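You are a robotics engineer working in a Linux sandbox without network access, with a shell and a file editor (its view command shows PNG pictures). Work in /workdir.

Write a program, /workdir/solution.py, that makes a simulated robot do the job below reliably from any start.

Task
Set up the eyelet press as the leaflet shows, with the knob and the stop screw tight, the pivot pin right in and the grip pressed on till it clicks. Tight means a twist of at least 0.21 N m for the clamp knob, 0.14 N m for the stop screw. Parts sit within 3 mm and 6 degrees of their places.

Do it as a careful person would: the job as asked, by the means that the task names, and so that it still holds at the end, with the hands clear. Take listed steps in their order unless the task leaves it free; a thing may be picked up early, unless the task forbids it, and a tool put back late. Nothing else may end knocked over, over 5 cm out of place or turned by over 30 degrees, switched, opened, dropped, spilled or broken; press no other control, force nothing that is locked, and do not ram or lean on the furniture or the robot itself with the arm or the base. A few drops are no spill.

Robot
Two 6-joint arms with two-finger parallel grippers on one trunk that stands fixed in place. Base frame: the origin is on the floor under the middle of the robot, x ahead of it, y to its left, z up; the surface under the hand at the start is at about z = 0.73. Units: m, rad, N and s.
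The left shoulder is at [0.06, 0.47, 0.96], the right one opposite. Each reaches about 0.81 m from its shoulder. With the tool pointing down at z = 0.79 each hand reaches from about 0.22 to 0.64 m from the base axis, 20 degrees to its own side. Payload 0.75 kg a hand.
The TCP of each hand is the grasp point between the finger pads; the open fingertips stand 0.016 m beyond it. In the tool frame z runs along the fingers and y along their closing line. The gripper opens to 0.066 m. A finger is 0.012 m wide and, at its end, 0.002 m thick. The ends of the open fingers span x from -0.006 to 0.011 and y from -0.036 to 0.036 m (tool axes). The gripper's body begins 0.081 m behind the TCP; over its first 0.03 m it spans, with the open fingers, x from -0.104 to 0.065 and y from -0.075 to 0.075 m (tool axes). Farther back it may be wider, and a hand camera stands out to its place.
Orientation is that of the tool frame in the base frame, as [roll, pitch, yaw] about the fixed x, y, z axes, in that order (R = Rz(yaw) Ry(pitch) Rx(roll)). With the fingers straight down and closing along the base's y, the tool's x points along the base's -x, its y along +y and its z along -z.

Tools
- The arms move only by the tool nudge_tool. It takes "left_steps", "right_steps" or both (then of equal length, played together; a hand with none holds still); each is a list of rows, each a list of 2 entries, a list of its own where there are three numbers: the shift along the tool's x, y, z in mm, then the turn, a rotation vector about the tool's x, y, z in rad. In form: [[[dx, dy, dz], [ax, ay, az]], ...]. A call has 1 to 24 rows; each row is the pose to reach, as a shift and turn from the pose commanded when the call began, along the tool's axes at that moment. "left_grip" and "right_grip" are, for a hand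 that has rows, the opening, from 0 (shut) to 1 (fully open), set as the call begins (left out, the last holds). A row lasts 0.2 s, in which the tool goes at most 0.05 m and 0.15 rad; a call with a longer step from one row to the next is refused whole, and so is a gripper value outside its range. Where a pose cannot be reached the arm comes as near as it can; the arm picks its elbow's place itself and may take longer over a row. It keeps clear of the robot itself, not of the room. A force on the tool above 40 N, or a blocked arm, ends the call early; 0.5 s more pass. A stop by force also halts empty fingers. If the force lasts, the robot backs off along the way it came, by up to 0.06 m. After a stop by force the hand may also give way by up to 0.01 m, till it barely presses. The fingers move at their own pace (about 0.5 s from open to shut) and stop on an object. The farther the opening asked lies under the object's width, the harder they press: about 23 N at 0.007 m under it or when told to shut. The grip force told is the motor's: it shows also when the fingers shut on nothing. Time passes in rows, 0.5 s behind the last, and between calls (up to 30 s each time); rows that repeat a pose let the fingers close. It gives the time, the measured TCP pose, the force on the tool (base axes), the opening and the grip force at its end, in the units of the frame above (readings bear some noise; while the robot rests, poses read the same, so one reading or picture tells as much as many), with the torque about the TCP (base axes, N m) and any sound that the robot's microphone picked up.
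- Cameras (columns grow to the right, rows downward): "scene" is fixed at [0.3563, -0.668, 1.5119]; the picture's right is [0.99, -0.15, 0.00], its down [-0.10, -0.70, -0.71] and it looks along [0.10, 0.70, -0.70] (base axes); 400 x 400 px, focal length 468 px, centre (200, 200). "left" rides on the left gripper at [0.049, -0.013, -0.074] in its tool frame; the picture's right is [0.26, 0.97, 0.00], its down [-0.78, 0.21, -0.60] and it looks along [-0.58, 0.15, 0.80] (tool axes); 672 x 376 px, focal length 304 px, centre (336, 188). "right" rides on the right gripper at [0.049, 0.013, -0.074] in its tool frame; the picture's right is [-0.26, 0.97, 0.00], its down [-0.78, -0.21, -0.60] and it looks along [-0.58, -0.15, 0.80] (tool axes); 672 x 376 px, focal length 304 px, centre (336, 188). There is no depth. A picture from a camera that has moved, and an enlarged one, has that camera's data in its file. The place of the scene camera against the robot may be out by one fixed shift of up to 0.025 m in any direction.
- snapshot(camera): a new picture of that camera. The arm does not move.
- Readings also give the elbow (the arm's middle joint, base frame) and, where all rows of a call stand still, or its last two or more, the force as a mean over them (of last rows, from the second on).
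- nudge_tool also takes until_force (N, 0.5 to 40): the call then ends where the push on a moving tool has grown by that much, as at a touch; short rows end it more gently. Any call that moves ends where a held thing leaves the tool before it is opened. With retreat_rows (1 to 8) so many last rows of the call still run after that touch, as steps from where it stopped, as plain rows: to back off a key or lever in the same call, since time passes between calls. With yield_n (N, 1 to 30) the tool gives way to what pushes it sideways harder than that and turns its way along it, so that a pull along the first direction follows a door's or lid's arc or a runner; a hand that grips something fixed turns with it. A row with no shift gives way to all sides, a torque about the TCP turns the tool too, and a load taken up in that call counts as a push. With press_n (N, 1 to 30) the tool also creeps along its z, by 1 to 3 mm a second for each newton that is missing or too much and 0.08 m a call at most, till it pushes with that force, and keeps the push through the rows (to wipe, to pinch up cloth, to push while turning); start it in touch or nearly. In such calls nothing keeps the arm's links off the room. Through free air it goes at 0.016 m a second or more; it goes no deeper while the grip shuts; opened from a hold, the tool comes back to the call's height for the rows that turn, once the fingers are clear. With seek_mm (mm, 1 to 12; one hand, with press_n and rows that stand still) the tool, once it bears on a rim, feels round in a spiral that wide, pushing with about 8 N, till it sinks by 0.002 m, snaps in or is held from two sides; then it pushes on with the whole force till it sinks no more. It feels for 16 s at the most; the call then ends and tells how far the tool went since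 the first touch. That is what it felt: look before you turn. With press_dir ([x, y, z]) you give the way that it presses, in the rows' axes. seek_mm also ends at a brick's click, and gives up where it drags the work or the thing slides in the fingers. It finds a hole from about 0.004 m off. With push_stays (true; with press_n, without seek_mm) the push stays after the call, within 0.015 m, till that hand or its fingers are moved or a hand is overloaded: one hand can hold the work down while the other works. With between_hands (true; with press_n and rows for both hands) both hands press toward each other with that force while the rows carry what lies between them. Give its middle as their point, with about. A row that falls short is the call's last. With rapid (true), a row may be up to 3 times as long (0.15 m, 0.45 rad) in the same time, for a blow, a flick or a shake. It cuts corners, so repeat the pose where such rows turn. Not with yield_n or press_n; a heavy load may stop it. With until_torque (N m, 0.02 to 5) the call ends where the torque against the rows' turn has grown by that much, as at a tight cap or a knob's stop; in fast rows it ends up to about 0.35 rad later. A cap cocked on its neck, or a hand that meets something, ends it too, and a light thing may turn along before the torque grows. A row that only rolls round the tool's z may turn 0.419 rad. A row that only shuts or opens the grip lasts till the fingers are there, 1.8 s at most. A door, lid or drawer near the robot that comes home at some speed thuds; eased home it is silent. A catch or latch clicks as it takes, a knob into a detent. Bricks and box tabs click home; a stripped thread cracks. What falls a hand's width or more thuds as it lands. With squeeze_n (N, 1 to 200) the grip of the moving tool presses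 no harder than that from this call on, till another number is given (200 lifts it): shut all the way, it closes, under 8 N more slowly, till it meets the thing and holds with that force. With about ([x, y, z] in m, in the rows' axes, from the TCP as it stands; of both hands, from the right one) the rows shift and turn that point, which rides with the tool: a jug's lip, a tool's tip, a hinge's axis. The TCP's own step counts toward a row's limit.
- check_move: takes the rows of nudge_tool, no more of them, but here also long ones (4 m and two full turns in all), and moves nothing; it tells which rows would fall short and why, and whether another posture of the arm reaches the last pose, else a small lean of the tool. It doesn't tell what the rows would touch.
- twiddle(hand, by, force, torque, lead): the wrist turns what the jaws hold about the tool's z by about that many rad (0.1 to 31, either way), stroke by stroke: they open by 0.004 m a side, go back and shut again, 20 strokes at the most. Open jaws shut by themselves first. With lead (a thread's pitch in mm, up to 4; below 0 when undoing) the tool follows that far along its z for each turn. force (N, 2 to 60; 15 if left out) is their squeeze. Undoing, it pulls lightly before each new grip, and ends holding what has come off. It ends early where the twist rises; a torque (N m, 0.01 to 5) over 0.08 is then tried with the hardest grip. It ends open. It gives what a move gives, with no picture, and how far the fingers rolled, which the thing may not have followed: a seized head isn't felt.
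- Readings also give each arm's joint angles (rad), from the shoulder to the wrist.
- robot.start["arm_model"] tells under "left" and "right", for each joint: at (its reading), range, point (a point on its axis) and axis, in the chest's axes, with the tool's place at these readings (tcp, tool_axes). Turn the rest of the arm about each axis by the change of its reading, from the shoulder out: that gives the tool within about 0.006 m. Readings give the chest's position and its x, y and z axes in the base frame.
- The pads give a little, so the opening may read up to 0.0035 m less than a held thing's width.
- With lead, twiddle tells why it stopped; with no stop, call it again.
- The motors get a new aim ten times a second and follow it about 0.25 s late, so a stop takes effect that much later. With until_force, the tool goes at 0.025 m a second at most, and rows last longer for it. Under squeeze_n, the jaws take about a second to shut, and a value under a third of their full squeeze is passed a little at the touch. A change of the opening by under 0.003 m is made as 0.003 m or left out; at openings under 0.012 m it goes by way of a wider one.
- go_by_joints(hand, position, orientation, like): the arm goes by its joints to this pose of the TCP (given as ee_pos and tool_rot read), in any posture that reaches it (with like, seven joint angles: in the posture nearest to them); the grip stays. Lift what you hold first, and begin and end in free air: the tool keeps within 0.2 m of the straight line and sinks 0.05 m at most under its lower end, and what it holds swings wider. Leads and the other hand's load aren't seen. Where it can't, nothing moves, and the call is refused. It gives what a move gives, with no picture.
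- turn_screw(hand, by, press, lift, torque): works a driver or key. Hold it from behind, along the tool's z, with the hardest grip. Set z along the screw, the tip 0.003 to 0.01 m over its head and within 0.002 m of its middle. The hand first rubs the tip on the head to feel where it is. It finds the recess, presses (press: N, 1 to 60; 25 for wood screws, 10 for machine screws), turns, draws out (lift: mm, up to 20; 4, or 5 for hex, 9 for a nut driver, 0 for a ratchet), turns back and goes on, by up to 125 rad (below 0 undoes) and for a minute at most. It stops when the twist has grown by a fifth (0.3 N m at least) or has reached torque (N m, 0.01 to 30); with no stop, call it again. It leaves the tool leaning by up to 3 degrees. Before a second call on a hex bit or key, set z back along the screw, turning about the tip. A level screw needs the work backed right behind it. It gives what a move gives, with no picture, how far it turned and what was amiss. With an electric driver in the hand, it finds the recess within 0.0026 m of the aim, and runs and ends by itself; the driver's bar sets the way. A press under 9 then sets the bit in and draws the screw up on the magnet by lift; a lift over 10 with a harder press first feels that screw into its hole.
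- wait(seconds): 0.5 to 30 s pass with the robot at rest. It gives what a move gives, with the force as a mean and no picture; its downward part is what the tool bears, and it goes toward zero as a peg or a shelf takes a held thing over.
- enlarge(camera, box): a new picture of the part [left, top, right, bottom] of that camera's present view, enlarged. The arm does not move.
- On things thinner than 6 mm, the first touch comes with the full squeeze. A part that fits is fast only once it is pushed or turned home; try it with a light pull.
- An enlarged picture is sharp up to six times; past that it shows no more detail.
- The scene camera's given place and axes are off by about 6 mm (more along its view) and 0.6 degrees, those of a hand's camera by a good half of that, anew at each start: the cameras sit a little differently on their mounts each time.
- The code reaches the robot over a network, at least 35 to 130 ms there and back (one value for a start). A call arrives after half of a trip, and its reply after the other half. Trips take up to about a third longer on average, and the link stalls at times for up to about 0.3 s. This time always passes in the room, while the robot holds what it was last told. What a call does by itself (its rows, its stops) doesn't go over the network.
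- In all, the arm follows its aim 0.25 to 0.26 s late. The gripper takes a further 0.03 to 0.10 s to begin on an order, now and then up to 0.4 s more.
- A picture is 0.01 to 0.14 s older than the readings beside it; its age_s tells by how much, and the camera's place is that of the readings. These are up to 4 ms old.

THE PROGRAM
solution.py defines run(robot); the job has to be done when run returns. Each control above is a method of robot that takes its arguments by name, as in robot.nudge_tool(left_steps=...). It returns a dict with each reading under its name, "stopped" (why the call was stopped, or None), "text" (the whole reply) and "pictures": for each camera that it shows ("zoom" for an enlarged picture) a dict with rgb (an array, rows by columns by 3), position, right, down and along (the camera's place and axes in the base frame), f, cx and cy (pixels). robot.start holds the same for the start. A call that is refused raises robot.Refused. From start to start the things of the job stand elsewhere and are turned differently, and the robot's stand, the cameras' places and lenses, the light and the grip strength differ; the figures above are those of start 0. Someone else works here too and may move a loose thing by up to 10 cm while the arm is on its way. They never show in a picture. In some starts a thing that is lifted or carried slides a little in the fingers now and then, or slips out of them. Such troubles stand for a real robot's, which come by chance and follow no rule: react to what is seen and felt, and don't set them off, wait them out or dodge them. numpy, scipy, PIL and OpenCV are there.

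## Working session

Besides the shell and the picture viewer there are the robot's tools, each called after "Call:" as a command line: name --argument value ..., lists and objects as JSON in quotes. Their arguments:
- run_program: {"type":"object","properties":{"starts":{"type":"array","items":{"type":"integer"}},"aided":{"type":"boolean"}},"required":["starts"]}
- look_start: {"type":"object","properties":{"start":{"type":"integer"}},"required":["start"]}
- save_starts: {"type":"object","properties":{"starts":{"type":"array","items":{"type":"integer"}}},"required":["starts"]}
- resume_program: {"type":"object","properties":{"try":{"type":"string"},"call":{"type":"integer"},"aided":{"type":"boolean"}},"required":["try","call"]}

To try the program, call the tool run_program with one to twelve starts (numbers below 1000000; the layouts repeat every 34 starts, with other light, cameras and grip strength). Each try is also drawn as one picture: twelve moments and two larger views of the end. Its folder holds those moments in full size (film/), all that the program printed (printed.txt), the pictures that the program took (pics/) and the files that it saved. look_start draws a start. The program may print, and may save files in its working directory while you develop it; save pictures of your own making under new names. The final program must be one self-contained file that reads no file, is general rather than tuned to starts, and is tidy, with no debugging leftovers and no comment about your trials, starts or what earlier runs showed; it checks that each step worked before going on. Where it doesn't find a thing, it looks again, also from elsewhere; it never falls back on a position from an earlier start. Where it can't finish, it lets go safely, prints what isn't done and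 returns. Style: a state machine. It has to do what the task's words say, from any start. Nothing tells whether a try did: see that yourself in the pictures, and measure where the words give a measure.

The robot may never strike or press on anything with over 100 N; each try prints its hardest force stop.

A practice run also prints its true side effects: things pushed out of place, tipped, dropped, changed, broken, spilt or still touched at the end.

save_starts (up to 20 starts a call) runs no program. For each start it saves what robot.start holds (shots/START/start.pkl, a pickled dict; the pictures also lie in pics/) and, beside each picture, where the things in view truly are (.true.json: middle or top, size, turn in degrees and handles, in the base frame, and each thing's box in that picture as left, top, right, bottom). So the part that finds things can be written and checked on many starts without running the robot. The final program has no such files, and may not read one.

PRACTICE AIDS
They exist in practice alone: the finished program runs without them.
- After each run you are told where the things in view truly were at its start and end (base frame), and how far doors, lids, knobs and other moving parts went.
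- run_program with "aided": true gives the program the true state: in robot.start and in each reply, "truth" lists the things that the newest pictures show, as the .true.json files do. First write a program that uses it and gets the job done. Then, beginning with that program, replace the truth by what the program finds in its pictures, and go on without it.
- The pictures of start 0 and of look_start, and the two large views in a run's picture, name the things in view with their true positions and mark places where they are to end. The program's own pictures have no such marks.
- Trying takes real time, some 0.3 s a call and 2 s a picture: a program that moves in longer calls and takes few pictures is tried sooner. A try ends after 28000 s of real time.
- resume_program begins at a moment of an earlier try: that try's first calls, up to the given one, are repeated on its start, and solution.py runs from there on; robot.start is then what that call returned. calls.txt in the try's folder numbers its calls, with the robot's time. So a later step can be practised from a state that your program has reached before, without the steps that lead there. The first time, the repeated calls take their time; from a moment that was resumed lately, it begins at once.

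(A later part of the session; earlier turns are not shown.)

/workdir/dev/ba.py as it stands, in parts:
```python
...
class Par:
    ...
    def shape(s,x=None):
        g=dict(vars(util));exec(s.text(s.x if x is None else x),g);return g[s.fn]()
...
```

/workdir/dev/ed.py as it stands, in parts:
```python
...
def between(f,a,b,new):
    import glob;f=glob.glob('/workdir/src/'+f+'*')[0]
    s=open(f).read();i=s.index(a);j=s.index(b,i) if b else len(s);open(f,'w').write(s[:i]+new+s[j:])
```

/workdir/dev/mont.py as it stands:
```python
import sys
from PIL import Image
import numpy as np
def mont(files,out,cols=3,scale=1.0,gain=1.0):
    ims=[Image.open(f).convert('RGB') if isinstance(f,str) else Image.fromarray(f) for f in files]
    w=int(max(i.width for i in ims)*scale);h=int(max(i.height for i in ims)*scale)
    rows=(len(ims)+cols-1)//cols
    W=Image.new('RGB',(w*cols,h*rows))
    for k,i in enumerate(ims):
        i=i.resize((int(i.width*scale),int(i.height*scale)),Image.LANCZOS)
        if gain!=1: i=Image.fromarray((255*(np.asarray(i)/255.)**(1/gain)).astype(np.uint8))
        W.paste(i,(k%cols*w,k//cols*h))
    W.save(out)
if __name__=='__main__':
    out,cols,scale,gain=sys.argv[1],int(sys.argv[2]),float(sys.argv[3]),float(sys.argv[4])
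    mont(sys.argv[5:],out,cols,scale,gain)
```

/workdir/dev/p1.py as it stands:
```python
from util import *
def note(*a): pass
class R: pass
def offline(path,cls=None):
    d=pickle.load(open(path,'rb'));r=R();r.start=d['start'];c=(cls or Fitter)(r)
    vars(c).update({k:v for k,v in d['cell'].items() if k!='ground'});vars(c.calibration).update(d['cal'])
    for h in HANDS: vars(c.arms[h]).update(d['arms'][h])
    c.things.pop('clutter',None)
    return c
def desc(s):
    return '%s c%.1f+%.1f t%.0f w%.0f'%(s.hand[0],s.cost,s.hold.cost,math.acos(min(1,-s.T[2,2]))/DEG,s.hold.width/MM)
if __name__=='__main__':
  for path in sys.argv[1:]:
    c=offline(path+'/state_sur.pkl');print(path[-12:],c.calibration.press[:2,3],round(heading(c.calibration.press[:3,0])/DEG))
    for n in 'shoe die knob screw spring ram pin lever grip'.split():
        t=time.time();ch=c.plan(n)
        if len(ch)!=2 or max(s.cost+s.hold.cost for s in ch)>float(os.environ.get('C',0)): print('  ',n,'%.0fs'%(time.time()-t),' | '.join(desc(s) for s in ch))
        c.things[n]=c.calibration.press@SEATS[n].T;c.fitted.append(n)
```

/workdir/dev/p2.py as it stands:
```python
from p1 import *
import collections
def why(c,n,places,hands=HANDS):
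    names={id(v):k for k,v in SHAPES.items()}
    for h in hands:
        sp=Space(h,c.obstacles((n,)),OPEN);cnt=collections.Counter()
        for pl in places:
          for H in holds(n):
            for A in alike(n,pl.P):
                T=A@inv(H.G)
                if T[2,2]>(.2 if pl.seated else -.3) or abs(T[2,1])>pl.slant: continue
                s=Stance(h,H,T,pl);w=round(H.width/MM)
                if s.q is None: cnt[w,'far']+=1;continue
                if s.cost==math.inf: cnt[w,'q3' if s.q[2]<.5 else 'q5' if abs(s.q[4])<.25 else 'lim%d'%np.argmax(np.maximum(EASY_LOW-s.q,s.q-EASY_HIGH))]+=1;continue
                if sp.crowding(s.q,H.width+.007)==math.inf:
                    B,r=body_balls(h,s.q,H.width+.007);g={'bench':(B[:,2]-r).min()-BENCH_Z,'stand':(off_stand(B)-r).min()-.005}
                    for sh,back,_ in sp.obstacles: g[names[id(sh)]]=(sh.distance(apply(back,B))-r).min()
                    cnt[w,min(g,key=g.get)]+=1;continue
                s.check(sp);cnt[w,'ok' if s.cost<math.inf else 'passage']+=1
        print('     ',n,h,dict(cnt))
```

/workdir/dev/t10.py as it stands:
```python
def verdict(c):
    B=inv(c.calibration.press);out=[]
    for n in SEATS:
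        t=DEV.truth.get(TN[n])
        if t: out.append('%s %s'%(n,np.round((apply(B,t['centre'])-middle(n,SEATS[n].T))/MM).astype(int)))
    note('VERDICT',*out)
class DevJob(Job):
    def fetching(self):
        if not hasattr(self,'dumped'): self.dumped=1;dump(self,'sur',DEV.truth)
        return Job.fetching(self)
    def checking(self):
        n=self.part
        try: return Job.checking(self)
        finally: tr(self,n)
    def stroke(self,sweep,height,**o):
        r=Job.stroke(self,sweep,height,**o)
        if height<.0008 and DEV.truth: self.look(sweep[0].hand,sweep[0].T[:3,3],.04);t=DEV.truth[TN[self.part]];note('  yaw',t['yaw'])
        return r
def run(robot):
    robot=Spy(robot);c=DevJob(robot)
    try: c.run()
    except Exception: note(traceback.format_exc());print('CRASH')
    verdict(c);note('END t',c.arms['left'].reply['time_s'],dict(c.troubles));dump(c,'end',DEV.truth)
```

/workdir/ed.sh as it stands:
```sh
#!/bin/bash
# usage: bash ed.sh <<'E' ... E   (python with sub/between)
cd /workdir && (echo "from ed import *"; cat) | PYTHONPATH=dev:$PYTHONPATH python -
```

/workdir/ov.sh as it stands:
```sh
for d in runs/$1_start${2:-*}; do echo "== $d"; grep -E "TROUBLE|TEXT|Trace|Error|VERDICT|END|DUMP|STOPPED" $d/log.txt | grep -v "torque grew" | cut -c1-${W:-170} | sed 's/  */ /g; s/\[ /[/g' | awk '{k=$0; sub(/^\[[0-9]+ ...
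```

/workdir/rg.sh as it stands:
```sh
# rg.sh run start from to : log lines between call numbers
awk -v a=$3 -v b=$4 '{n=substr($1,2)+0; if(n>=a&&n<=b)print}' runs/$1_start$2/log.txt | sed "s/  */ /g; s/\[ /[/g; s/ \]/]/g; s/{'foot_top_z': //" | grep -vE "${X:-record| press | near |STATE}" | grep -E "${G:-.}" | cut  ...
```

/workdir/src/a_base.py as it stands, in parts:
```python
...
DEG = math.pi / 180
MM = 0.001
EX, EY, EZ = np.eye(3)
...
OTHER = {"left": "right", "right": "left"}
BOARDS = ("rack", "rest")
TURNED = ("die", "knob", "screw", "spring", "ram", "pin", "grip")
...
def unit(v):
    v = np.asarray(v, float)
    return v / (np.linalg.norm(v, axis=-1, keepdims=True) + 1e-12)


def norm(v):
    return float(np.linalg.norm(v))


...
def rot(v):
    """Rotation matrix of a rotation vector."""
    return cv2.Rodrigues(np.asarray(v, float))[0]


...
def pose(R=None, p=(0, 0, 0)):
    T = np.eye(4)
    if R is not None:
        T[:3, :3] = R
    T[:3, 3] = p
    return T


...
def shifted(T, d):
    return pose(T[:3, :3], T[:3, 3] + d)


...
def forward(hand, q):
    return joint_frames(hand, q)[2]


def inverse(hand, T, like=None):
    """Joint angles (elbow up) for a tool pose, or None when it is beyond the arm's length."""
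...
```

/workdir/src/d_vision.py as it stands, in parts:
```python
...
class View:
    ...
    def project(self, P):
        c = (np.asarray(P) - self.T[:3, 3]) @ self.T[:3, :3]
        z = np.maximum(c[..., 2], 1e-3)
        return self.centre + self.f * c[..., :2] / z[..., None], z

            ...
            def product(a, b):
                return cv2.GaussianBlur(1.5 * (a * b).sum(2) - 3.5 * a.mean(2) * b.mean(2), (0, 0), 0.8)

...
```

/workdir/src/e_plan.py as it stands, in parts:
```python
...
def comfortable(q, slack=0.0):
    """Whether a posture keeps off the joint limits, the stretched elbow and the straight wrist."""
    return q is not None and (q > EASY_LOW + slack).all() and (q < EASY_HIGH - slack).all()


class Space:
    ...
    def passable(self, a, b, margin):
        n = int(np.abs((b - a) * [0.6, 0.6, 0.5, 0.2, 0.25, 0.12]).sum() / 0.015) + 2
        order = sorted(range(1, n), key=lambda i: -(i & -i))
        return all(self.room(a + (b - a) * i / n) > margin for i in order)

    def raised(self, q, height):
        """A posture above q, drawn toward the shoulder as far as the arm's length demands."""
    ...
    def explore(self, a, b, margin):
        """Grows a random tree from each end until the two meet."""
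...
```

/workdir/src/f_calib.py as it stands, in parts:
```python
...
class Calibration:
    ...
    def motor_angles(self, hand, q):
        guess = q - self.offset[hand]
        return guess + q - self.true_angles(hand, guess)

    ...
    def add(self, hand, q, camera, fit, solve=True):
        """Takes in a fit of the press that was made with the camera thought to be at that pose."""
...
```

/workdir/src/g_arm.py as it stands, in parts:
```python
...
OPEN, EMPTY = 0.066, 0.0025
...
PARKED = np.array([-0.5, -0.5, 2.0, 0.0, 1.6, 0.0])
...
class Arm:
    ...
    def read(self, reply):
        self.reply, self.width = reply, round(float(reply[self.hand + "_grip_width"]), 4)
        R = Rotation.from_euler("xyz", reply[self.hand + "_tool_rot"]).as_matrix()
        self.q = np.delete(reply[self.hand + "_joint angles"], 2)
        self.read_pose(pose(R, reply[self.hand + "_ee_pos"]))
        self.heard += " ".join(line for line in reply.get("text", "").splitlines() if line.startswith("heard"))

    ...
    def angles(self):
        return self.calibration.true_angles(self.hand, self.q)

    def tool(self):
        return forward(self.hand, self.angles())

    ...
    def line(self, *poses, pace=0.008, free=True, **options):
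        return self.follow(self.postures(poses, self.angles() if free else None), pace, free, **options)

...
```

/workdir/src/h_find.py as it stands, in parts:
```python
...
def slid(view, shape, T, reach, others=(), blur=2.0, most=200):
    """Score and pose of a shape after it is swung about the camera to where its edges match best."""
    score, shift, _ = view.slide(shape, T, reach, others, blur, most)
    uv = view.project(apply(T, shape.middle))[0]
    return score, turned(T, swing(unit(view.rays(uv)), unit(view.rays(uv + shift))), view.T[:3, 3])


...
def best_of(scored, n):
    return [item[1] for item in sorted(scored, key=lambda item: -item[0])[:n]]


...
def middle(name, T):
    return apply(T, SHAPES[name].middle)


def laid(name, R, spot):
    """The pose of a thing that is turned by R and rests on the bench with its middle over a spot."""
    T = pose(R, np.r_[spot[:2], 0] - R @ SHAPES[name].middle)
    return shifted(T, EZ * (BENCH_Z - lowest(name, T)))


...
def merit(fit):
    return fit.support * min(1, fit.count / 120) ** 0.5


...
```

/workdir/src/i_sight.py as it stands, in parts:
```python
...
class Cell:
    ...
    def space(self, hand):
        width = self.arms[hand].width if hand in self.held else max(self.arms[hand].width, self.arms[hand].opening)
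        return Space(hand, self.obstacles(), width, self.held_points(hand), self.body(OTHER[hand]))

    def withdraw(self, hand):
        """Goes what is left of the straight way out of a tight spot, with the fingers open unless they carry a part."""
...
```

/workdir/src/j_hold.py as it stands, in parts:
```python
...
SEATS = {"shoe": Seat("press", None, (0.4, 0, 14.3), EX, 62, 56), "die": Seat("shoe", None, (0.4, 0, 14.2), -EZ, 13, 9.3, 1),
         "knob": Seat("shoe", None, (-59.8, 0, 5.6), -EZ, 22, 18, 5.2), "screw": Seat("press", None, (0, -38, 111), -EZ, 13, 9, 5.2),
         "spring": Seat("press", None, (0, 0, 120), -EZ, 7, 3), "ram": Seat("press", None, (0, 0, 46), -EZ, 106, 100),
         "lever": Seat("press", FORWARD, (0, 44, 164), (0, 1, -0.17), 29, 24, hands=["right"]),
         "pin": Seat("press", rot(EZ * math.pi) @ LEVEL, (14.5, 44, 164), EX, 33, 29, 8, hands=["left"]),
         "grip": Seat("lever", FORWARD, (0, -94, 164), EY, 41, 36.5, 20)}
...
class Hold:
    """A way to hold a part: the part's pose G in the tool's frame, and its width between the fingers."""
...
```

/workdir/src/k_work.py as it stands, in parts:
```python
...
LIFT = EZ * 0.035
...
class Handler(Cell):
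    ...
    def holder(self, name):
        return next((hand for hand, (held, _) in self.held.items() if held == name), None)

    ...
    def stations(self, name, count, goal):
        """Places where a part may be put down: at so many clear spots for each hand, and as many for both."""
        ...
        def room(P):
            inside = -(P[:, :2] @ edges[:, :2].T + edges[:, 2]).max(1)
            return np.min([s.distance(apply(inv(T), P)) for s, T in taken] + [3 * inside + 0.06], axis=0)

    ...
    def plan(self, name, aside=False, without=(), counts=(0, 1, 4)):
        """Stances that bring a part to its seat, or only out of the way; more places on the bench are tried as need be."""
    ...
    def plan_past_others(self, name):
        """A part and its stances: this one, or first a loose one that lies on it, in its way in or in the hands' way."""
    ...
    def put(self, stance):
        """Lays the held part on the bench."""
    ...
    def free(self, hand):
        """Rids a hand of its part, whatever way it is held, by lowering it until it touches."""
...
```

Call:
run_program --starts '[17,2,4,6]' --aided true

```text
start 17: the program ran to its end; ended at 442 s after 173 calls; force stops 0; side effects: none; picture: runs/029_start17/film.png
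truly, at the start (base frame, m): die shoe middle [0.242, 0.116, 0.735], turned 52.0 degrees; eyelet die middle [0.419, 0.479, 0.742], turned -79.0 degrees; return spring middle [0.24, 0.051, 0.743], turned -115.0 degrees; press ram middle [0.329, 0.451, 0.797], turned -72.0 degrees; press lever middle [0.452, -0.078, 0.762], turned 134.0 degrees; pivot pin middle [0.39, -0.009, 0.755], turned -101.0 degrees; clamp knob middle [0.426, 0.317, 0.744], turned 51.0 degrees; stop screw middle [0.291, 0.256, 0.741], turned 36.0 degrees; lever grip middle [0.374, -0.113, 0.759], turned -101.0 degrees; lever rest middle [0.411, -0.075, 0.742], turned -101.0 degrees; tooling rack middle [0.279, 0.405, 0.752], turned -72.0 degrees; eyelet press leaflet middle [0.663, 0.163, 0.863], turned -87.0 degrees
truly, at the end (base frame, m): die shoe middle [0.348, 0.107, 0.749], turned -78.0 degrees; eyelet die middle [0.381, 0.114, 0.756], turned -14.0 degrees; press ram middle [0.329, 0.451, 0.797], turned -73.0 degrees; press lever middle [0.452, -0.078, 0.762], turned 134.0 degrees; pivot pin middle [0.39, -0.009, 0.755], turned -101.0 degrees; clamp knob middle [0.373, 0.358, 0.74], turned -94.0 degrees; stop screw middle [0.291, 0.256, 0.741], turned 36.0 degrees; lever grip middle [0.374, -0.113, 0.759], turned -101.0 degrees; brake ring middle [0.273, 0.649, 0.751], turned -78.0 degrees; small parts board middle [0.24, 0.668, 0.741], turned -78.0 degrees; spring drum middle [0.262, 0.701, 0.746], turned -78.0 degrees; tooling rack middle [0.279, 0.405, 0.752], turned -72.0 degrees; board cover middle [0.453, -0.463, 0.743], turned 12.0 degrees
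Giving up: there is no place to lay the knob
Not fitted, or not confirmed: knob, screw, spring, ram, lever, pin, grip

start 2: the program ran to its end; ended at 1103 s after 445 calls; force stops 1, the hardest at 40 N; side effects: none; picture: runs/029_start2/film.png
truly, at the start (base frame, m): die shoe middle [0.395, 0.303, 0.735], turned 63.0 degrees; eyelet die middle [0.383, -0.019, 0.742], turned -58.0 degrees; return spring middle [0.363, 0.175, 0.743], turned -22.0 degrees; press ram middle [0.552, 0.246, 0.797], turned -79.0 degrees; press lever middle [0.532, -0.195, 0.762], turned 171.0 degrees; pivot pin middle [0.441, -0.177, 0.755], turned -64.0 degrees; clamp knob middle [0.624, 0.227, 0.744], turned 103.0 degrees; stop screw middle [0.509, 0.218, 0.753], turned -23.0 degrees; lever grip middle [0.49, -0.27, 0.759], turned -65.0 degrees; tooling rack middle [0.496, 0.207, 0.752], turned -79.0 degrees; lever rest middle [0.497, -0.216, 0.742], turned -64.0 degrees; rewind button middle [0.425, 0.488, 0.747], turned -79.0 degrees
truly, at the end (base frame, m): die shoe middle [0.553, -0.042, 0.749], turned -78.0 degrees; eyelet die middle [0.585, -0.035, 0.756], turned -144.0 degrees; return spring middle [0.363, 0.175, 0.743], turned -22.0 degrees; press ram middle [0.552, 0.246, 0.797], turned -79.0 degrees; press lever middle [0.532, -0.195, 0.762], turned 171.0 degrees; pivot pin middle [0.441, -0.177, 0.755], turned -64.0 degrees; clamp knob middle [0.526, -0.047, 0.761], turned -136.0 degrees; stop screw middle [0.509, 0.218, 0.753], turned -23.0 degrees; lever grip middle [0.49, -0.27, 0.759], turned -65.0 degrees; rewind button middle [0.425, 0.488, 0.747], turned -79.0 degrees; spring drum middle [0.472, 0.552, 0.746], turned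 -79.0 degrees; small parts board middle [0.45, 0.519, 0.741], turned -79.0 degrees; brake ring middle [0.482, 0.5, 0.751], turned -79.0 degrees; lower tape shell middle [0.337, 0.775, 0.74], turned -99.0 degrees
Giving up: DevJob.stroke() takes 3 positional arguments but 4 were given
Not fitted, or not confirmed: knob, screw, spring, ram, lever, pin, grip

start 4: the program ran to its end; ended at 1084 s after 542 calls; force stops 0; side effects: none; picture: runs/029_start4/film.png
truly, at the start (base frame, m): die shoe middle [0.389, 0.113, 0.735], turned 68.0 degrees; eyelet die middle [0.439, 0.098, 0.752], turned -125.0 degrees; return spring middle [0.323, 0.257, 0.74], turned 151.0 degrees; press ram middle [0.493, 0.346, 0.797], turned -95.0 degrees; press lever middle [0.483, -0.192, 0.762], turned 136.0 degrees; pivot pin middle [0.42, -0.126, 0.755], turned -99.0 degrees; clamp knob middle [0.532, 0.163, 0.744], turned 72.0 degrees; stop screw middle [0.369, 0.244, 0.738], turned -5.0 degrees; lever grip middle [0.406, -0.23, 0.759], turned -100.0 degrees; lever rest middle [0.443, -0.19, 0.742], turned -99.0 degrees; tooling rack middle [0.428, 0.323, 0.752], turned -95.0 degrees
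truly, at the end (base frame, m): die shoe middle [0.48, 0.029, 0.749], turned -98.0 degrees; eyelet die middle [0.513, 0.025, 0.756], turned 118.0 degrees; return spring middle [0.323, 0.257, 0.74], turned 151.0 degrees; press ram middle [0.493, 0.346, 0.797], turned -95.0 degrees; press lever middle [0.483, -0.192, 0.762], turned 136.0 degrees; pivot pin middle [0.42, -0.126, 0.755], turned -99.0 degrees; clamp knob middle [0.453, 0.033, 0.761], turned 165.0 degrees; stop screw middle [0.369, 0.244, 0.738], turned -5.0 degrees; lever grip middle [0.406, -0.23, 0.759], turned -100.0 degrees; board cover middle [0.39, -0.543, 0.743], turned -8.0 degrees
Giving up: DevJob.stroke() takes 3 positional arguments but 4 were given
Not fitted, or not confirmed: knob, screw, spring, ram, lever, pin, grip

start 6: the program ran to its end; ended at 1099 s after 430 calls; force stops 0; side effects: none; picture: runs/029_start6/film.png
truly, at the start (base frame, m): die shoe middle [0.403, -0.024, 0.735], turned 147.0 degrees; eyelet die middle [0.435, -0.024, 0.742], turned -4.0 degrees; return spring middle [0.39, 0.187, 0.755], turned -123.0 degrees; press ram middle [0.479, 0.265, 0.797], turned -82.0 degrees; press lever middle [0.578, -0.32, 0.762], turned 125.0 degrees; pivot pin middle [0.528, -0.242, 0.755], turned -110.0 degrees; clamp knob middle [0.631, 0.183, 0.744], turned -84.0 degrees; stop screw middle [0.579, 0.05, 0.741], turned 91.0 degrees; lever grip middle [0.495, -0.342, 0.759], turned -111.0 degrees; tooling rack middle [0.422, 0.229, 0.752], turned -82.0 degrees; lever rest middle [0.539, -0.31, 0.742], turned -110.0 degrees
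truly, at the end (base frame, m): die shoe middle [0.485, -0.075, 0.749], turned -94.0 degrees; eyelet die middle [0.518, -0.078, 0.756], turned -96.0 degrees; return spring middle [0.39, 0.187, 0.755], turned -123.0 degrees; press ram middle [0.479, 0.265, 0.797], turned -82.0 degrees; press lever middle [0.578, -0.32, 0.762], turned 125.0 degrees; pivot pin middle [0.528, -0.242, 0.755], turned -110.0 degrees; clamp knob middle [0.458, -0.073, 0.761], turned 150.0 degrees; stop screw middle [0.579, 0.05, 0.741], turned 91.0 degrees; lever grip middle [0.495, -0.342, 0.759], turned -111.0 degrees; board cover middle [0.433, -0.653, 0.743], turned -4.0 degrees
Giving up: DevJob.stroke() takes 3 positional arguments but 4 were given
Not fitted, or not confirmed: knob, screw, spring, ram, lever, pin, grip
```

```bash
cd /workdir && python - <<'E'
s=open('dev/t10.py').read()
i=s.index("    def stroke(");j=s.index("def run(")
open('dev/t10.py','w').write(s[:i]+s[j:])
E
bash ov.sh 029 | grep -v "positional\|TypeError"; bash rg.sh 029 17 135 173
```

```text
== runs/029_start17
[71] DUMP sur real 97 robot 81
[152] TROUBLE there is no way to handle the knob 
[153] TROUBLE there is no place to lay the knob 
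   (x12)
[167] STOPPED nudge_tool stopped in row 16 (left hand): the force on the tool changed by as much as was asked; the commanded pose now lies on the row's line, as far along
[173] VERDICT shoe [-1 -3 0] die [-1 -3 0] knob [101 238 -15] screw [-59 193 -117] spring [-201 3 -120] ram [18 338 -34] lever [30 -166 -132] pin [-7 -169 -13
[173] END t 442.3 {'knob': 13}
[173] DUMP end real 341 robot 252
== runs/029_start2
[108] DUMP sur real 138 robot 107
[173] STOPPED nudge_tool stopped in row 23 (right hand): the force on the tool passed its limit at 40 N (the readings are from after the stop); the commanded pose is now 
[174] TROUBLE the right arm was stopped: stopped in row 23 (right hand): the force on the tool passed its limit at 40 N (the readings are from after the stop); the comman
[445] VERDICT shoe [3 -3 -1] die [3 -2 0] knob [3 -3 5] screw [-22 299 -105] spring [-174 247 -121] ram [26 280 -35] lever [-79 -110 -133] pin [-156 -158 -140] 
[445] END t 1080.1 {'die': 1, 'knob': 13}
[445] DUMP end real 613 robot 547
== runs/029_start4
[92] DUMP sur real 118 robot 92
[124] STOPPED nudge_tool stopped in row 15 (left hand): the held thing left the tool; the commanded pose is now the measured one
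[125] TROUBLE the left arm was stopped: stopped in row 15 (left hand): the held thing left the tool; the commanded pose is now the measured one 
[135] TROUBLE the shoe lies otherwise than was thought 
[197] STOPPED nudge_tool stopped in row 9 (left hand): the held thing left the tool; the commanded pose is now the measured one
[198] TROUBLE the left arm was stopped: stopped in row 9 (left hand): the held thing left the tool; the commanded pose is now the measured one 
[294] TROUBLE the die was not found 
[542] VERDICT shoe [3 5 0] die [3 6 0] knob [3 5 6] screw [-170 240 -120] spring [-217 208 -123] ram [-62 320 -34] lever [5 -174 -132] pin [-58 -201 -139] grip [-6
[542] END t 1084.2 {'shoe': 2, 'die': 4, 'knob': 13}
[542] DUMP end real 666 robot 560
== runs/029_start6
[93] DUMP sur real 121 robot 100
[430] VERDICT shoe [-4 1 0] die [-4 0 0] knob [-4 1 6] screw [48 170 -117] spring [-150 255 -108] ram [-67 339 -34] lever [73 -198 -132] pin [27 -207 -139] 
[430] END t 1070.5 {'knob': 13}
[430] DUMP end real 612 robot 550
[135] step -1 0 1.02 [0.19 -0.75 0.]
[142] seated shoe 0.84 411 [-0.28 0.17 0.14] [-0.21 0.06 0.] 0.803
[142] seated die 0.733 439 [0. -0.33 0.82] [0.29 -0.17 0.] 0.907
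[142] TRUE die [-0.18 -2.7 25.61] yaw -14 tilt 0 [0.744, 0.768]}
[142] PLAN knob l c4.6+0.7 t30 | l c6.9+0.7 t60
[149] at part [0.27 -0.62 -0.08]
[150] gripped knob 26.4 33.6
[152] inspect knob 0.823 238 [-0.13 0. -1.08] [0.06 -0.17 0.1] 26.4
[152] PLAN knob 
[152] TROUBLE there is no way to handle the knob 
[153] TROUBLE there is no place to lay the knob 
[154] TROUBLE there is no place to lay the knob 
[155] TROUBLE there is no place to lay the knob 
[156] TROUBLE there is no place to lay the knob 
[157] TROUBLE there is no place to lay the knob 
[158] TROUBLE there is no place to lay the knob 
[159] TROUBLE there is no place to lay the knob 
[160] TROUBLE there is no place to lay the knob 
[161] TROUBLE there is no place to lay the knob 
[162] TROUBLE there is no place to lay the knob 
[163] TROUBLE there is no place to lay the knob 
[164] TROUBLE there is no place to lay the knob 
[167] STOPPED nudge_tool stopped in row 16 (left hand): the force on the tool changed by as much as was asked; the commanded pose now lies on the row'
[173] VERDICT shoe [-1 -3 0] die [-1 -3 0] knob [101 238 -15] screw [-59 193 -117] spring [-201 3 -120] ram [18 338 -34] lever [30 -166 -132] pin [-7 
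[173] END t 442.3 {'knob': 13}
[173] DUMP end real 341 robot 252
```

```bash
cd /workdir && cat > dev/p8.py <<'E'
from p2 import *
c=offline('runs/029_start17/state_sur.pkl',Job)
e=offline('runs/029_start17/state_end.pkl',Job)
for n in c.things: print(n,middle(n,c.things[n]).round(3),c.things[n][:3,2].round(2), middle(n,e.things[n]).round(3) if n in e.things else '')
e.things['knob']=c.things['knob'];c=e
ch=c.plan('knob');print(' | '.join(desc(s) for s in ch))
del c.things['knob'];c.held['left']=('knob',ch[0].hold.G);c.arms['left'].width=.0264
print(' | '.join(desc(s) for s in c.plan('knob')));print(' | '.join(desc(s) for s in c.plan('knob',True)))
E
python dev/p8.py; X=zzz bash rg.sh 029 17 142 152
```

```text
backdrop [0.52 0.15 1.23] [0. 0. 1.] [0.52 0.15 1.23]
rest [ 0.41 -0.07  0.74] [0. 0. 1.] [ 0.41 -0.07  0.74]
lever [ 0.45 -0.07  0.76] [-0.18 -0.98  0.  ] [ 0.45 -0.07  0.76]
pin [ 0.39 -0.01  0.76] [-0.98  0.18 -0.  ] [ 0.39 -0.01  0.76]
grip [ 0.38 -0.11  0.76] [-0.18 -0.98  0.  ] [ 0.38 -0.11  0.76]
rack [0.28 0.41 0.75] [-0. -0.  1.] [0.28 0.41 0.75]
ram [0.33 0.45 0.8 ] [-0. -0.  1.] [0.33 0.45 0.8 ]
shoe [0.24 0.12 0.73] [ 0. -0.  1.] [0.35 0.11 0.75]
screw [0.29 0.26 0.74] [-0.81 -0.59  0.  ] [0.29 0.26 0.74]
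knob [0.43 0.32 0.74] [-0.62 -0.78 -0.  ] 
die [0.42 0.48 0.74] [-0.  0.  1.] [0.38 0.12 0.76]
spring [0.24 0.05 0.74] [-0. -0.  1.] [0.24 0.05 0.74]
l c4.6+0.7 t30 w27 | l c6.9+0.7 t60 w27
l c6.9+0.0 t60 w27
l c2.1+0.0 t30 w27
[142] press left 0.804 749 [-0.19 0.03 -0.05]
[142] seated shoe 0.84 411 [-0.28 0.17 0.14] [-0.21 0.06 0.] 0.803
[142] seated die 0.733 439 [0. -0.33 0.82] [0.29 -0.17 0.] 0.907
[142] TRUE die [-0.18 -2.7 25.61] yaw -14 tilt 0 [0.744, 0.768]}
[142] STATE choosing die
[142] STATE fetching knob
[142] PLAN knob l c4.6+0.7 t30 | l c6.9+0.7 t60
[145] record knob 0.718 [426.61 319.29 743.72] [-0.64 -0.77 -0.] -0.831
[147] record knob 0.74 [426.47 319.35 743.72] [-0.63 -0.78 0.] -0.617
[149] at part [0.27 -0.62 -0.08]
[150] gripped knob 26.4 33.6
[152] inspect knob 0.823 238 [-0.13 0. -1.08] [0.06 -0.17 0.1] 26.4
[152] STATE choosing knob
[152] STATE fetching knob
[152] PLAN knob 
[152] TROUBLE there is no way to handle the knob 
[152] STATE recovering knob
```

```bash
cd /workdir && cat >> dev/p8.py <<'E'
G=ch[0].hold.G;print(G.round(4))
for spin in (0,7,33):
  c.held['left']=('knob',shifted(G,(-.0004,0,-.001))@pose(rot(EZ*spin*DEG)))
  print(spin,' | '.join(desc(s) for s in c.plan('knob')),'//',' | '.join(desc(s) for s in c.plan('knob',True)))
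print(c.plan_past_others('knob')[0], len(c.stations('knob',1,True)))
E
python dev/p8.py | tail -8; ls runs/029_start17/dbg | tail -5
```

```text
[[-0.5   0.    0.87 -0.03]
 [ 0.    1.    0.    0.  ]
 [-0.87  0.   -0.5   0.02]
 [ 0.    0.    0.    1.  ]]
0 l c6.8+0.0 t60 w27 // l c3.0+0.0 t30 w27
7 l c5.3+0.0 t60 w27 // 
33  // 
knob 35
0142_042_seated_shoe.jpg
0142_043_seated_die.jpg
0145_044_sharp_knob.jpg
0147_045_sharp_knob.jpg
0152_046_held_knob.jpg
```

```bash
cd /workdir && bash ed.sh <<'E'
sub('k_','''        held = next(((hand, Hold(G, self.arms[hand].width + 0.001)) for hand, (n, G) in self.held.items() if n == name), None)
''','''        hand = self.holder(name)
        held = hand and (hand, Hold(squared(name, self.held[hand][1]), self.arms[hand].width + 0.001))
''')
sub('j_','''class Place:''','''def squared(name, G):
    """A round part's pose in the tool's frame, spun so that its y lies along the fingers' closing line."""
    x = unit(np.cross(EY, G[:3, 2]))
    return pose(np.c_[x, np.cross(G[:3, 2], x), G[:3, 2]], G[:3, 3]) if name in TURNED else G


class Place:''')
sub('k_','''                    places.append(Place(laid(name, R, spot), [LIFT], goal=goal))
''','''                    places.append(Place(shifted(laid(name, R, spot), EZ * drop), [LIFT], goal=goal))
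''')
sub('k_','def stations(self, name, count, goal):','def stations(self, name, count, goal, drop):')
sub('k_','without=(), counts=(0, 1, 4)):','without=(), drop=0.0):')
sub('k_','for count in counts:','for count in (0, 1, 4):')
sub('k_','self.stations(name, count, aside)','self.stations(name, count, aside, drop)')
between('n_','        self.withdraw(self.holder(self.moving))','    def inserting','''        hand = self.holder(self.moving)
        self.withdraw(hand)
        for drop in (0, 0.003, 0.008):
            if chain := self.plan(self.moving, aside=True, drop=drop):
                self.put(chain[0])
                break
        self.free(hand)
        return self.choosing

''')
sub('k_','''            del self.held[hand]
''','''            self.last_seen[self.held.pop(hand)[0]] = arm.tool()[:3, 3]
''')
E
W=260 X=zzz bash rg.sh 029 2 168 178; sed -n 172,175p runs/029_start2/calls.txt | cut -c1-300; echo; bash rg.sh 029 4 92 205
```

```text
[168] at part [-0.76 -0.58 -0.34]
[169] gripped die 20.4 30.7
[171] inspect die 0.748 274 [-0.33 0.14 -0.41] [0.26 0.6 -0.32] 20.4
[171] STATE choosing die
[171] STATE fetching die
[171] PLAN die r c4.2+0.0 t51
[171] STATE inserting die
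[173] STOPPED nudge_tool stopped in row 23 (right hand): the force on the tool passed its limit at 40 N (the readings are from after the stop); the commanded pose is now the measured one
[174] TROUBLE the right arm was stopped: stopped in row 23 (right hand): the force on the tool passed its limit at 40 N (the readings are from after the stop); the commanded pose is now the measured one 
[174] STATE recovering die
[175] STATE choosing die
[175] STATE unloading die
172 351.3 s nudge_tool
173 356.8 s nudge_tool
174 357.5 s go_by_joints
175 358.3 s nudge_tool

[92] try spring 0.761 400 0.656 False False False [320.47 254.09 741.25] 0.477
[92] DUMP sur real 118 robot 92
[92] PLAN die l c0.7+0.5 t10 | l c0.4+0.5 t10
[99] at part [0.13 -0.18 -0.17]
[100] gripped die 20.5 31.7
[102] inspect die 0.824 307 [-0.04 -0.02 -0.42] [-0.04 -0.05 -0.01] 20.5
[106] inspect die 0.806 308 [-0.04 0.02 0.06] [-0.08 -0.09 -0.01] 20.5
[112] PLAN shoe l c3.1+1.2 t10 | l c5.9+1.2 t10
[119] at part [-0.67 0.18 0.7]
[120] gripped shoe 29.4 31.9
[122] inspect shoe 0.84 345 [0.43 0.01 -1.41] [0.56 0.15 -0.1] 29.4
[122] PLAN shoe l c7.2+0.0 t10
[124] STOPPED nudge_tool stopped in row 15 (left hand): the held thing left the tool; the commanded pose is now the measured one
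[125] TROUBLE the left arm was stopped: stopped in row 15 (left hand): the held thing left the tool; the commanded pose is now the measured one 
[128] try shoe 0.485 194 0.0428 False False False [439.57 -100.08 746.86] 11.9
[128] try shoe 0.446 241 0.0301 False False False [254.77 184.7 735.02] -0.106
[128] try shoe 0.657 179 0.978 False False False [413.27 42.35 735.35] 0.503
[130] try shoe 0.739 398 0.965 False True False [412.59 42.64 746.91] 7.03
[130] PLAN shoe l c0.6+1.5 t44 | l c1.9+1.5 t40
[135] TROUBLE the shoe lies otherwise than was thought 
[136] PLAN shoe l c1.0+1.5 t48 | l c1.9+1.5 t40
[142] at part [0.68 -0.31 0.14]
[143] gripped shoe 29.4 32.2
[145] inspect shoe 0.854 293 [6.9 0.02 -7.05] [0.61 -2.36 -0.52] 29.4
[145] PLAN shoe l c4.2+0.0 t38
[148] inspect shoe 0.844 293 [-0.04 -0.18 -0.02] [0.09 -0.23 -0.08] 29.4
[150] inspect shoe 0.836 267 [0.02 0.03 0.08] [0.05 -0.02 -0.04] 29.4
[150] drift [-0.04 -0.04 0.07] off [-0. -1.05 1.49]
[153] step 51.5 0 53.6 [-0. 0.39 0.37]
[154] step 42.6 0 44.6 [-0. -0.57 -0.]
[155] step 33.7 0 35.3 [-0. -0.5 -0.19]
[156] step 24.8 0 26.5 [-0. -0.25 0.08]
[157] step 15.8 0 18.1 [-0. -0.4 -0.08]
[158] step 6.92 0 9.12 [-0. 0.07 -0.18]
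[159] step -2 0 -0.417 [0. -0.19 0.13]
[160] step 0 3 -0.223 [0. 0.09 0.6]
[167] seated shoe 0.868 548 [-0.21 0.08 -0.36] [-0. -0. 0.] 0.769
[167] TRUE shoe [-29.43 5.65 18.95] yaw -98 tilt 0 [0.744, 0.754]}
[167] PLAN die l c0.6+1.9 t50 | l c3.0+1.9 t50
[174] at part [0.45 -0.42 0.45]
[175] gripped die 20.5 32.5
[177] inspect die 0.731 277 [-0.13 -0.08 -0.72] [0.12 0.5 -0.14] 20.5
[177] PLAN die l c0.7+0.0 t50 | l c0.6+1.9 t50 | l c3.0+1.9 t50
[179] inspect die 0.726 280 [0.02 -0. -0.07] [0.01 -0.18 -0.01] 20.5
[185] PLAN die l c0.6+1.9 t50 | l c3.0+1.9 t50
[193] at part [0.19 -0.44 -0.26]
[194] gripped die 20.5 32.4
[196] inspect die 0.767 282 [0.12 -0.07 -0.64] [-0.08 0.52 0.09] 20.5
[196] PLAN die l c3.2+0.0 t51
[197] STOPPED nudge_tool stopped in row 9 (left hand): the held thing left the tool; the commanded pose is now the measured one
[198] TROUBLE the left arm was stopped: stopped in row 9 (left hand): the held thing left the tool; the commanded pose is now the measured one 
[202] try die 0.676 334 1 False False False [319.74 116.89 741.06] 0.383
[205] try die 0.289 367 0.91 False False False [320.97 117.68 742.29] 0.237
```

```bash
cd /workdir && bash rg.sh 029 2 160 215; ls runs/029_start2/film; bash rg.sh 029 4 200 330 | grep -v "try die 0\.[0-3]"
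```

```text
[161] seated shoe 0.853 668 [0.64 0.37 -0.84] [0.04 0.11 -0.] 0.863
[161] TRUE shoe [-29.88 -3.25 18.67] yaw -79 tilt 0 [0.744, 0.754]}
[161] PLAN die r c1.1+1.9 t50 | r c3.9+1.9 t50
[168] at part [-0.76 -0.58 -0.34]
[169] gripped die 20.4 30.7
[171] inspect die 0.748 274 [-0.33 0.14 -0.41] [0.26 0.6 -0.32] 20.4
[171] PLAN die r c4.2+0.0 t51
[173] STOPPED nudge_tool stopped in row 23 (right hand): the force on the tool passed its limit at 40 N (the readings are from after the stop); the co
[174] TROUBLE the right arm was stopped: stopped in row 23 (right hand): the force on the tool passed its limit at 40 N (the readings are from after t
[179] inspect die 0.718 270 [0.72 -0.05 -1.22] [0.51 13.74 -0.56] 20.4
[186] PLAN die r c0.3+1.9 t10 | r c3.9+1.9 t50
[195] at part [-0.4 0.52 -0.53]
[196] gripped die 20.4 30.9
[198] inspect die 0.771 274 [0.17 0.11 -0.12] [0.29 1.18 -0.34] 20.4
[198] PLAN die r c4.0+0.0 t51
[202] inspect die 0.787 275 [-0.04 0.08 -0.] [0.01 -0.12 -0.02] 20.4
[204] inspect die 0.83 275 [-0.02 -0. 0.04] [0.03 -0.03 -0.04] 20.4
[204] drift [-0.53 0.13 0.61] off [0.96 0.45 0.]
[206] step 4.8 0 10.2 [0.93 0.52 -0.]
[207] step 4.8 4 0.577 [-0.67 -0.54 0.]
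[208] step -1 0 0.419 [0.21 -0.37 -0.]
[215] seated shoe 0.891 393 [-0.61 -0.14 0.04] [0.08 0.06 -0.] 0.932
[215] seated die 0.794 381 [0.16 0.15 0.64] [-0.26 0.07 0.] 0.892
[215] TRUE die [3.22 -2.27 25.7] yaw -144.0 tilt 0 [0.744, 0.768]}
[215] PLAN knob l c4.7+11.3 t40 | l c0.8+11.3 t40 | l c1.1+1.4 t40 | l c0.6+1.4 t50
00_0s.png
01_43s.png
02_87s.png
03_129s.png
04_182s.png
05_270s.png
06_336s.png
07_472s.png
08_660s.png
09_817s.png
10_959s.png
11_1103s.png
[202] try die 0.676 334 1 False False False [319.74 116.89 741.06] 0.383
[212] try die 0 0 0.00126 False False False [633.28 40.43 740.78] 1.11e-13
[217] try die 0.449 101 0.422 False False False [363.96 319.01 751.85] 9.91
[226] try die 0.641 340 0.998 False False False [319.89 117.71 740.76] 0.0821
[235] try die 0.484 72 0.343 True False False [320.54 250.17 739.08] -3.48
[238] try die 0 0 0.0108 False False False [554.38 -11.41 740.78] 1.11e-13
[239] try die 0.748 231 0.994 False False False [320.53 117.16 740.95] 0.291
[252] try die 0.723 337 0.999 False False False [320.61 117.18 740.93] 0.266
[262] try die 0.433 305 0.305 False False False [486.97 123.34 752.39] 10.4
[265] try die 0.713 340 0.995 False False False [320.61 117.04 741.12] 0.462
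[272] try die 0.405 370 0.773 False False False [236.37 0.35 741.6] 0.596
[274] try die 0 0 0.0113 False False False [610.16 114.99 741.] 1.11e-13
[279] try die 0.731 341 0.995 False False False [320.76 117.68 741.33] 0.666
[285] try die 0 0 0.0116 False False False [609.92 -70.13 740.78] 1.11e-13
[293] try die 0 0 0.00114 False False False [589.38 -13.1 740.78] 1.11e-13
[294] TROUBLE the die was not found 
[297] try die 0.676 330 1 False False False [321.19 117.53 741.1] 0.432
[305] try die 0.415 287 0.446 True False False [328.7 262.11 743.74] 2.51
[307] try die 0 0 0.000283 False False False [494.16 -82.1 740.78] 1.11e-13
[311] try die 0.677 338 1 False False False [320.64 117.04 740.76] 0.0877
[313] try die 0.632 327 0.89 False False False [320.23 118.3 742.06] 1.33
[313] PLAN die l c0.3+1.9 t11 | l c3.0+1.9 t50
[319] at part [0.58 -0.27 -0.25]
[320] gripped die 20.2 32.2
[322] inspect die 0.755 284 [0.52 -0.13 -0.3] [-0.05 0.41 0.06] 20.2
[322] PLAN die l c3.1+0.0 t51
[326] inspect die 0.8 283 [-0.04 0.08 0.09] [-0.05 -0.13 0.06] 20.2
[328] inspect die 0.816 289 [-0.06 -0. 0.16] [0.04 0.15 -0.05] 20.5
[328] drift [-0.38 0.13 0.31] off [1.94 -1.8 0.]
[330] step 4.8 0 5.37 [-0.11 -0.84 0.]
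```

```bash
cd /workdir && bash rg.sh 029 4 200 313 | grep "\[3[12][0-9]\.[0-9]* 1[12]"; rm -f pics/m*.png; python dev/mont.py pics/m1.png 3 0.6 1 $(ls runs/029_start4/dbg/*die_conf* | tail -9)
```

```text
[202] try die 0.676 334 1 False False False [319.74 116.89 741.06] 0.383
[205] try die 0.289 367 0.91 False False False [320.97 117.68 742.29] 0.237
[226] try die 0.641 340 0.998 False False False [319.89 117.71 740.76] 0.0821
[228] try die 0.275 357 0.952 False False False [320.56 117.79 742.7] 0.459
[239] try die 0.748 231 0.994 False False False [320.53 117.16 740.95] 0.291
[242] try die 0.348 372 0.898 False True False [317.95 120.75 748.41] 7.18
[252] try die 0.723 337 0.999 False False False [320.61 117.18 740.93] 0.266
[255] try die 0.329 356 0.881 False False False [312.52 114.86 744.81] 2.58
[265] try die 0.713 340 0.995 False False False [320.61 117.04 741.12] 0.462
[268] try die 0.267 321 0.935 False False False [322.3 116.96 740.53] -0.632
[279] try die 0.731 341 0.995 False False False [320.76 117.68 741.33] 0.666
[282] try die 0.344 374 0.878 False False False [319. 118.41 741.89] 0.723
[292] try die 0.286 117 0.991 False False False [327.1 115.67 742.14] 0.206
[297] try die 0.676 330 1 False False False [321.19 117.53 741.1] 0.432
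[300] try die 0.233 326 0.985 False False False [320.86 118.16 740.47] -0.647
[311] try die 0.677 338 1 False False False [320.64 117.04 740.76] 0.0877
[313] try die 0.632 327 0.89 False False False [320.23 118.3 742.06] 1.33
```

View /workdir/pics/m1.png

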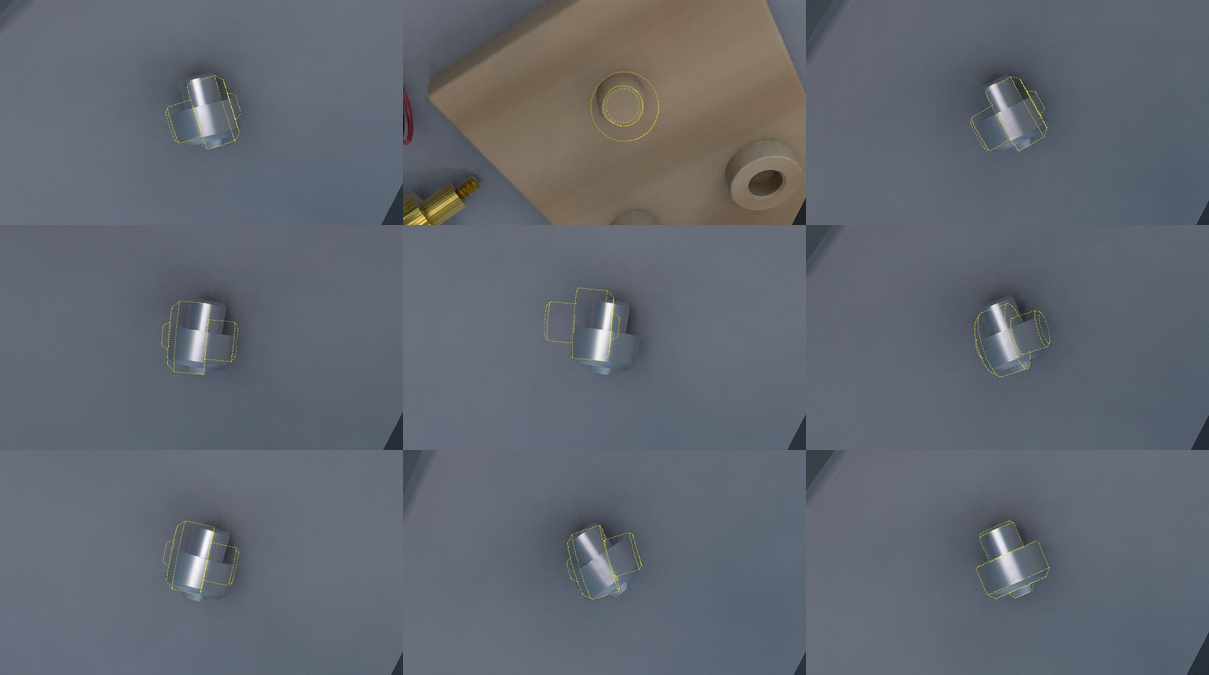

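```bash
cd /workdir && bash ed.sh <<'E'
sub('h_','''def recognise(name, view, uv, reach, others):
    """The best fit of a thing that rests, any way up, within reach (m) of where a pixel points."""''','''def varied(name, poses):
    """The first three poses, and the next five that are turned unlike all before them."""
    chosen, axis = poses[:3], 0 if name in ("shoe",) + BOARDS else 2
    for T in poses[3:]:
        if all(T[:3, axis] @ other[:3, axis] < math.cos(32 * DEG) for other in chosen):
            chosen.append(T)
    return chosen[:8]


def recognise(name, view, uv, reach, others, hints=()):
    """The best fit of a thing that rests, any way up or as hinted, within reach (m) of where a pixel points."""''')
sub('h_','''    for G in best_of(guesses, 5):
        for height''','''    starts = [slid(rough, shape, T, pixels, others, 1.6)[1] for T in hints] + varied(name, best_of(guesses, len(guesses)))
    for k, G in enumerate(starts):
        if k > 3 and merit(best_of(fits, 1)[0]) > 0.65:
            break
        for height''')
sub('i_','''            fits = {n: recognise(n, view, view.project(spot)[0], 0.012 + shape.radius * 0.6, others) for n in rivals}
''','''            fits = {n: recognise(n, view, view.project(spot)[0], 0.012 + shape.radius * 0.6, others, [fit.T] * (n == name))
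                    for n in rivals}
''')
# routing
between('e_','    def route(','    def explore(','''    def escape(self, q, margin):
        """Postures that lead from q by short steps to where there is more room."""
        path = [q]
        while len(path) < 8 and self.room(path[-1]) < 1.3 * margin:
            T = forward(self.hand, path[-1])
            steps = [inverse(self.hand, shifted(T, unit(d) * 0.012)) for d in itertools.product((-1, 0, 1), (-1, 0, 1), (1, 0))]
            best = max((s for s in steps if comfortable(s) and np.abs(s - path[-1]).max() < 0.3), key=self.room, default=q)
            if self.room(best) < self.room(path[-1]) + 0.001:
                break
            path.append(best)
        return path

    def route(self, a, b, margin):
        """Postures that lead from a to b through free space, the closer together the less room there is; or None."""
        out, back = self.escape(a, margin), self.escape(b, margin)
        between = self.connect(out[-1], back[-1], margin)
        if between is None:
            return None
        path = [a]
        for q in out[1:] + between + back[-2::-1]:
            while (left := norm((q - path[-1]) * LEVERS)) > 1e-6:
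                path.append(path[-1] + (q - path[-1]) * min(1, np.clip(1.2 * self.room(path[-1]), 0.007, 0.034) / left))
        return path[1:-1] + [b]

    def connect(self, a, b, margin):
        """Corners of a way from a to b that keeps the margin, as far as its ends allow; or None."""
        least = min(self.room(a), self.room(b))
        margin = min(margin, 0.8 * least - 0.0005, least - 0.0005)
        if self.passable(a, b, margin):
            return [b]
        for height in (0.04, 0.09, 0.16, 0.24):
            path = [a, self.raised(a, height), self.raised(b, height), b]
            if all(self.passable(p, q, margin) for p, q in zip(path, path[1:])):
                return path[1:]
        return self.explore(a, b, margin) or self.explore(a, b, min(margin, margin / 2))

''')
sub('e_','CAMERA = {','LEVERS = np.array([0.5, 0.55, 0.45, 0.28, 0.3, 0.28])\nCAMERA = {')
sub('g_','(posture - last) * [0.5, 0.55, 0.45, 0.28, 0.3, 0.28]','(posture - last) * LEVERS')
E
cat > dev/p9.py <<'E'
from p2 import *
c=offline('runs/029_start2/state_sur.pkl',Job)
for n in 'shoe die knob screw spring ram'.split():
    ch=c.plan(n)
    for k,s in enumerate(ch):
        h=s.hand;a=c.arms[h];c.arms[OTHER[h]].q=PARKED
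        if k%2==0:
            a.width=a.opening=OPEN;q=inverse(h,shifted(s.T,s.back*.06))
        else: q=inverse(h,shifted(s.T,s.place.exits[-1]))
        sp=c.space(h);t=time.time();p=sp.route(a.angles(),q,.025)
        print(n,desc(s),'%.1fs'%(time.time()-t),None if p is None else [round(sp.room(x)/MM) for x in p])
        if k%2==0:
            c.held[h]=(n,s.hold.G);del c.things[n];a.width=s.hold.width;a.q=c.calibration.motor_angles(h,inverse(h,shifted(s.T,s.place.exits[0])))
        else:
            del c.held[h];c.things[n]=s.T@s.hold.G;a.q=c.calibration.motor_angles(h,inverse(h,shifted(s.T,s.back*.06)))
    c.placed.add(n);c.things[n]=c.calibration.press@SEATS[n].T
E
python dev/p9.py | sed 's/, / /g'
```

```text
shoe l c1.9+5.2 t0 w30 0.0s [44 36 34 32 33 37 42 47 54 60 60 60 60 58 52 52]
shoe l c1.9+5.2 t0 w30 0.2s [36 50 60 60 60 60 60 60 59 60 60 51 44 44 44 44 52 49 36 33 32 37 38 36 34 28]
shoe r c1.9+1.5 t40 w30 0.1s [60 60 60 60 60 60 60 60 60 60 60 60 60 60 60 60 60 60 60 60 60 60 60 60 60 60 60 50 40 36 35 36 35 38 32]
shoe r c1.8+1.5 t40 w30 0.3s [32 34 35 43 52 53 56 60 60 60 60 60 60 60 60 60 60 60 54 52 50 49 44 37 35 35 34 33 31 32 31 29 28 29 39 39 31 24 14]
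die r c1.1+1.9 t50 w22 0.1s [54 54 55 56 54 52 55 60 60 60 60 60 60 60 58 57 57 57 56 57 58 59 58 58 58 57 56 56 59 60 60 60 60 60 55 48 43 43 32]
die r c4.2+1.9 t50 w22 0.4s [56 57 59 60 58 54 49 53 50 50 55 58 60 58 56 55 53 48 44 42 41 41 42 44 47 51 55 56 51 47 43 39 36 32 31 33 34 28 27 27 28 35 34 28 27 19 19 17 16 12 11 11 10 10 10 8 7 6 5 3 3 3 3 3 3 3 1]
knob l c4.7+11.3 t40 w5 0.2s [60 60 60 60 60 60 60 60 60 60 60 60 60 60 60 60 60 60 60 60 60 60 60 60 60 55 46 37 30 28 21 19 18 17 16]
knob l c0.8+11.3 t40 w5 0.2s [21 22 26 29 32 36 44 54 60 60 60 60 60 60 60 60 60 60 60 60 60 60 60 60 60 60 60 60 45 34 34]
knob l c1.1+1.4 t40 w27 0.1s [37 41 48 55 55 52 55 53 55 60 60 60 60 57 58 60 60 60 60 60 60 60 60 60 60 60 60 60 60 60 60 60 59 45 37 37 37 35 34]
knob l c0.5+1.4 t50 w27 0.2s [47 57 60 60 59 58 59 60 57 52 51 52 57 58 51 44 37 33 32 30 27 28 29 31 33 33 31 30 31 36 36 36 31 26 16 4]
screw l c3.0+3.6 t30 w21 0.1s [51 51 51 52 56 49 42 36 32 37 41 40 39 43 47 50 52 53 53 55 54 56 53 53 53 52 53 46 44 39]
screw l c6.6+3.6 t60 w21 0.2s [32 40 39 39 46 60 60 60 60 60 60 60 60 60 60 60 60 60 60 60 60 60 60 60 60 60 60 60 60 60 39 33 26 19 11 11 9 7 5 5 4]
spring r c0.7+1.2 t40 w22 0.1s [60 60 60 60 60 60 60 60 60 60 60 60 60 60 60 60 60 60 60 60 60 60 60 60 60 60 55 52 39 36 39 51 60 60 60 60 38 45]
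spring r c2.2+1.2 t40 w22 0.2s [39 60 60 60 60 60 60 60 60 60 54 47 37 29 23 25 34 49 60 60 60 48 37 28 15 16 17 17 17 15 13 11 9 7 6 5 5]
ram l c0.3+1.4 t50 w26 0.1s [60 60 60 60 60 60 60 60 60 60 60 60 60 60 60 60 60 60 60 60 60 60 60 60 60 60 59 52 46 41 39]
ram l c0.8+1.4 t36 w26 0.2s [31 43 60 60 60 60 60 60 60 60 60 60 52 46 41 37 35 36 39 45 50 53 54 50 46 40 36 44 58 60 60 60 41 37 26]
ram r c0.7+1.4 t36 w26 0.1s [60 60 60 60 60 60 60 60 60 60 60 60 60 60 60 60 60 60 60 60 60 60 60 60 60 60 60 60 60 60 60 60 60 60 60 60 60 46 44 44]
ram r c1.6+1.4 t50 w26 0.2s [37 50 60 60 60 54 41 38 32 32 37 35 31 33 41 40 51 60 60 60 60 60 60 60 39 37 27 18 6 6]
```

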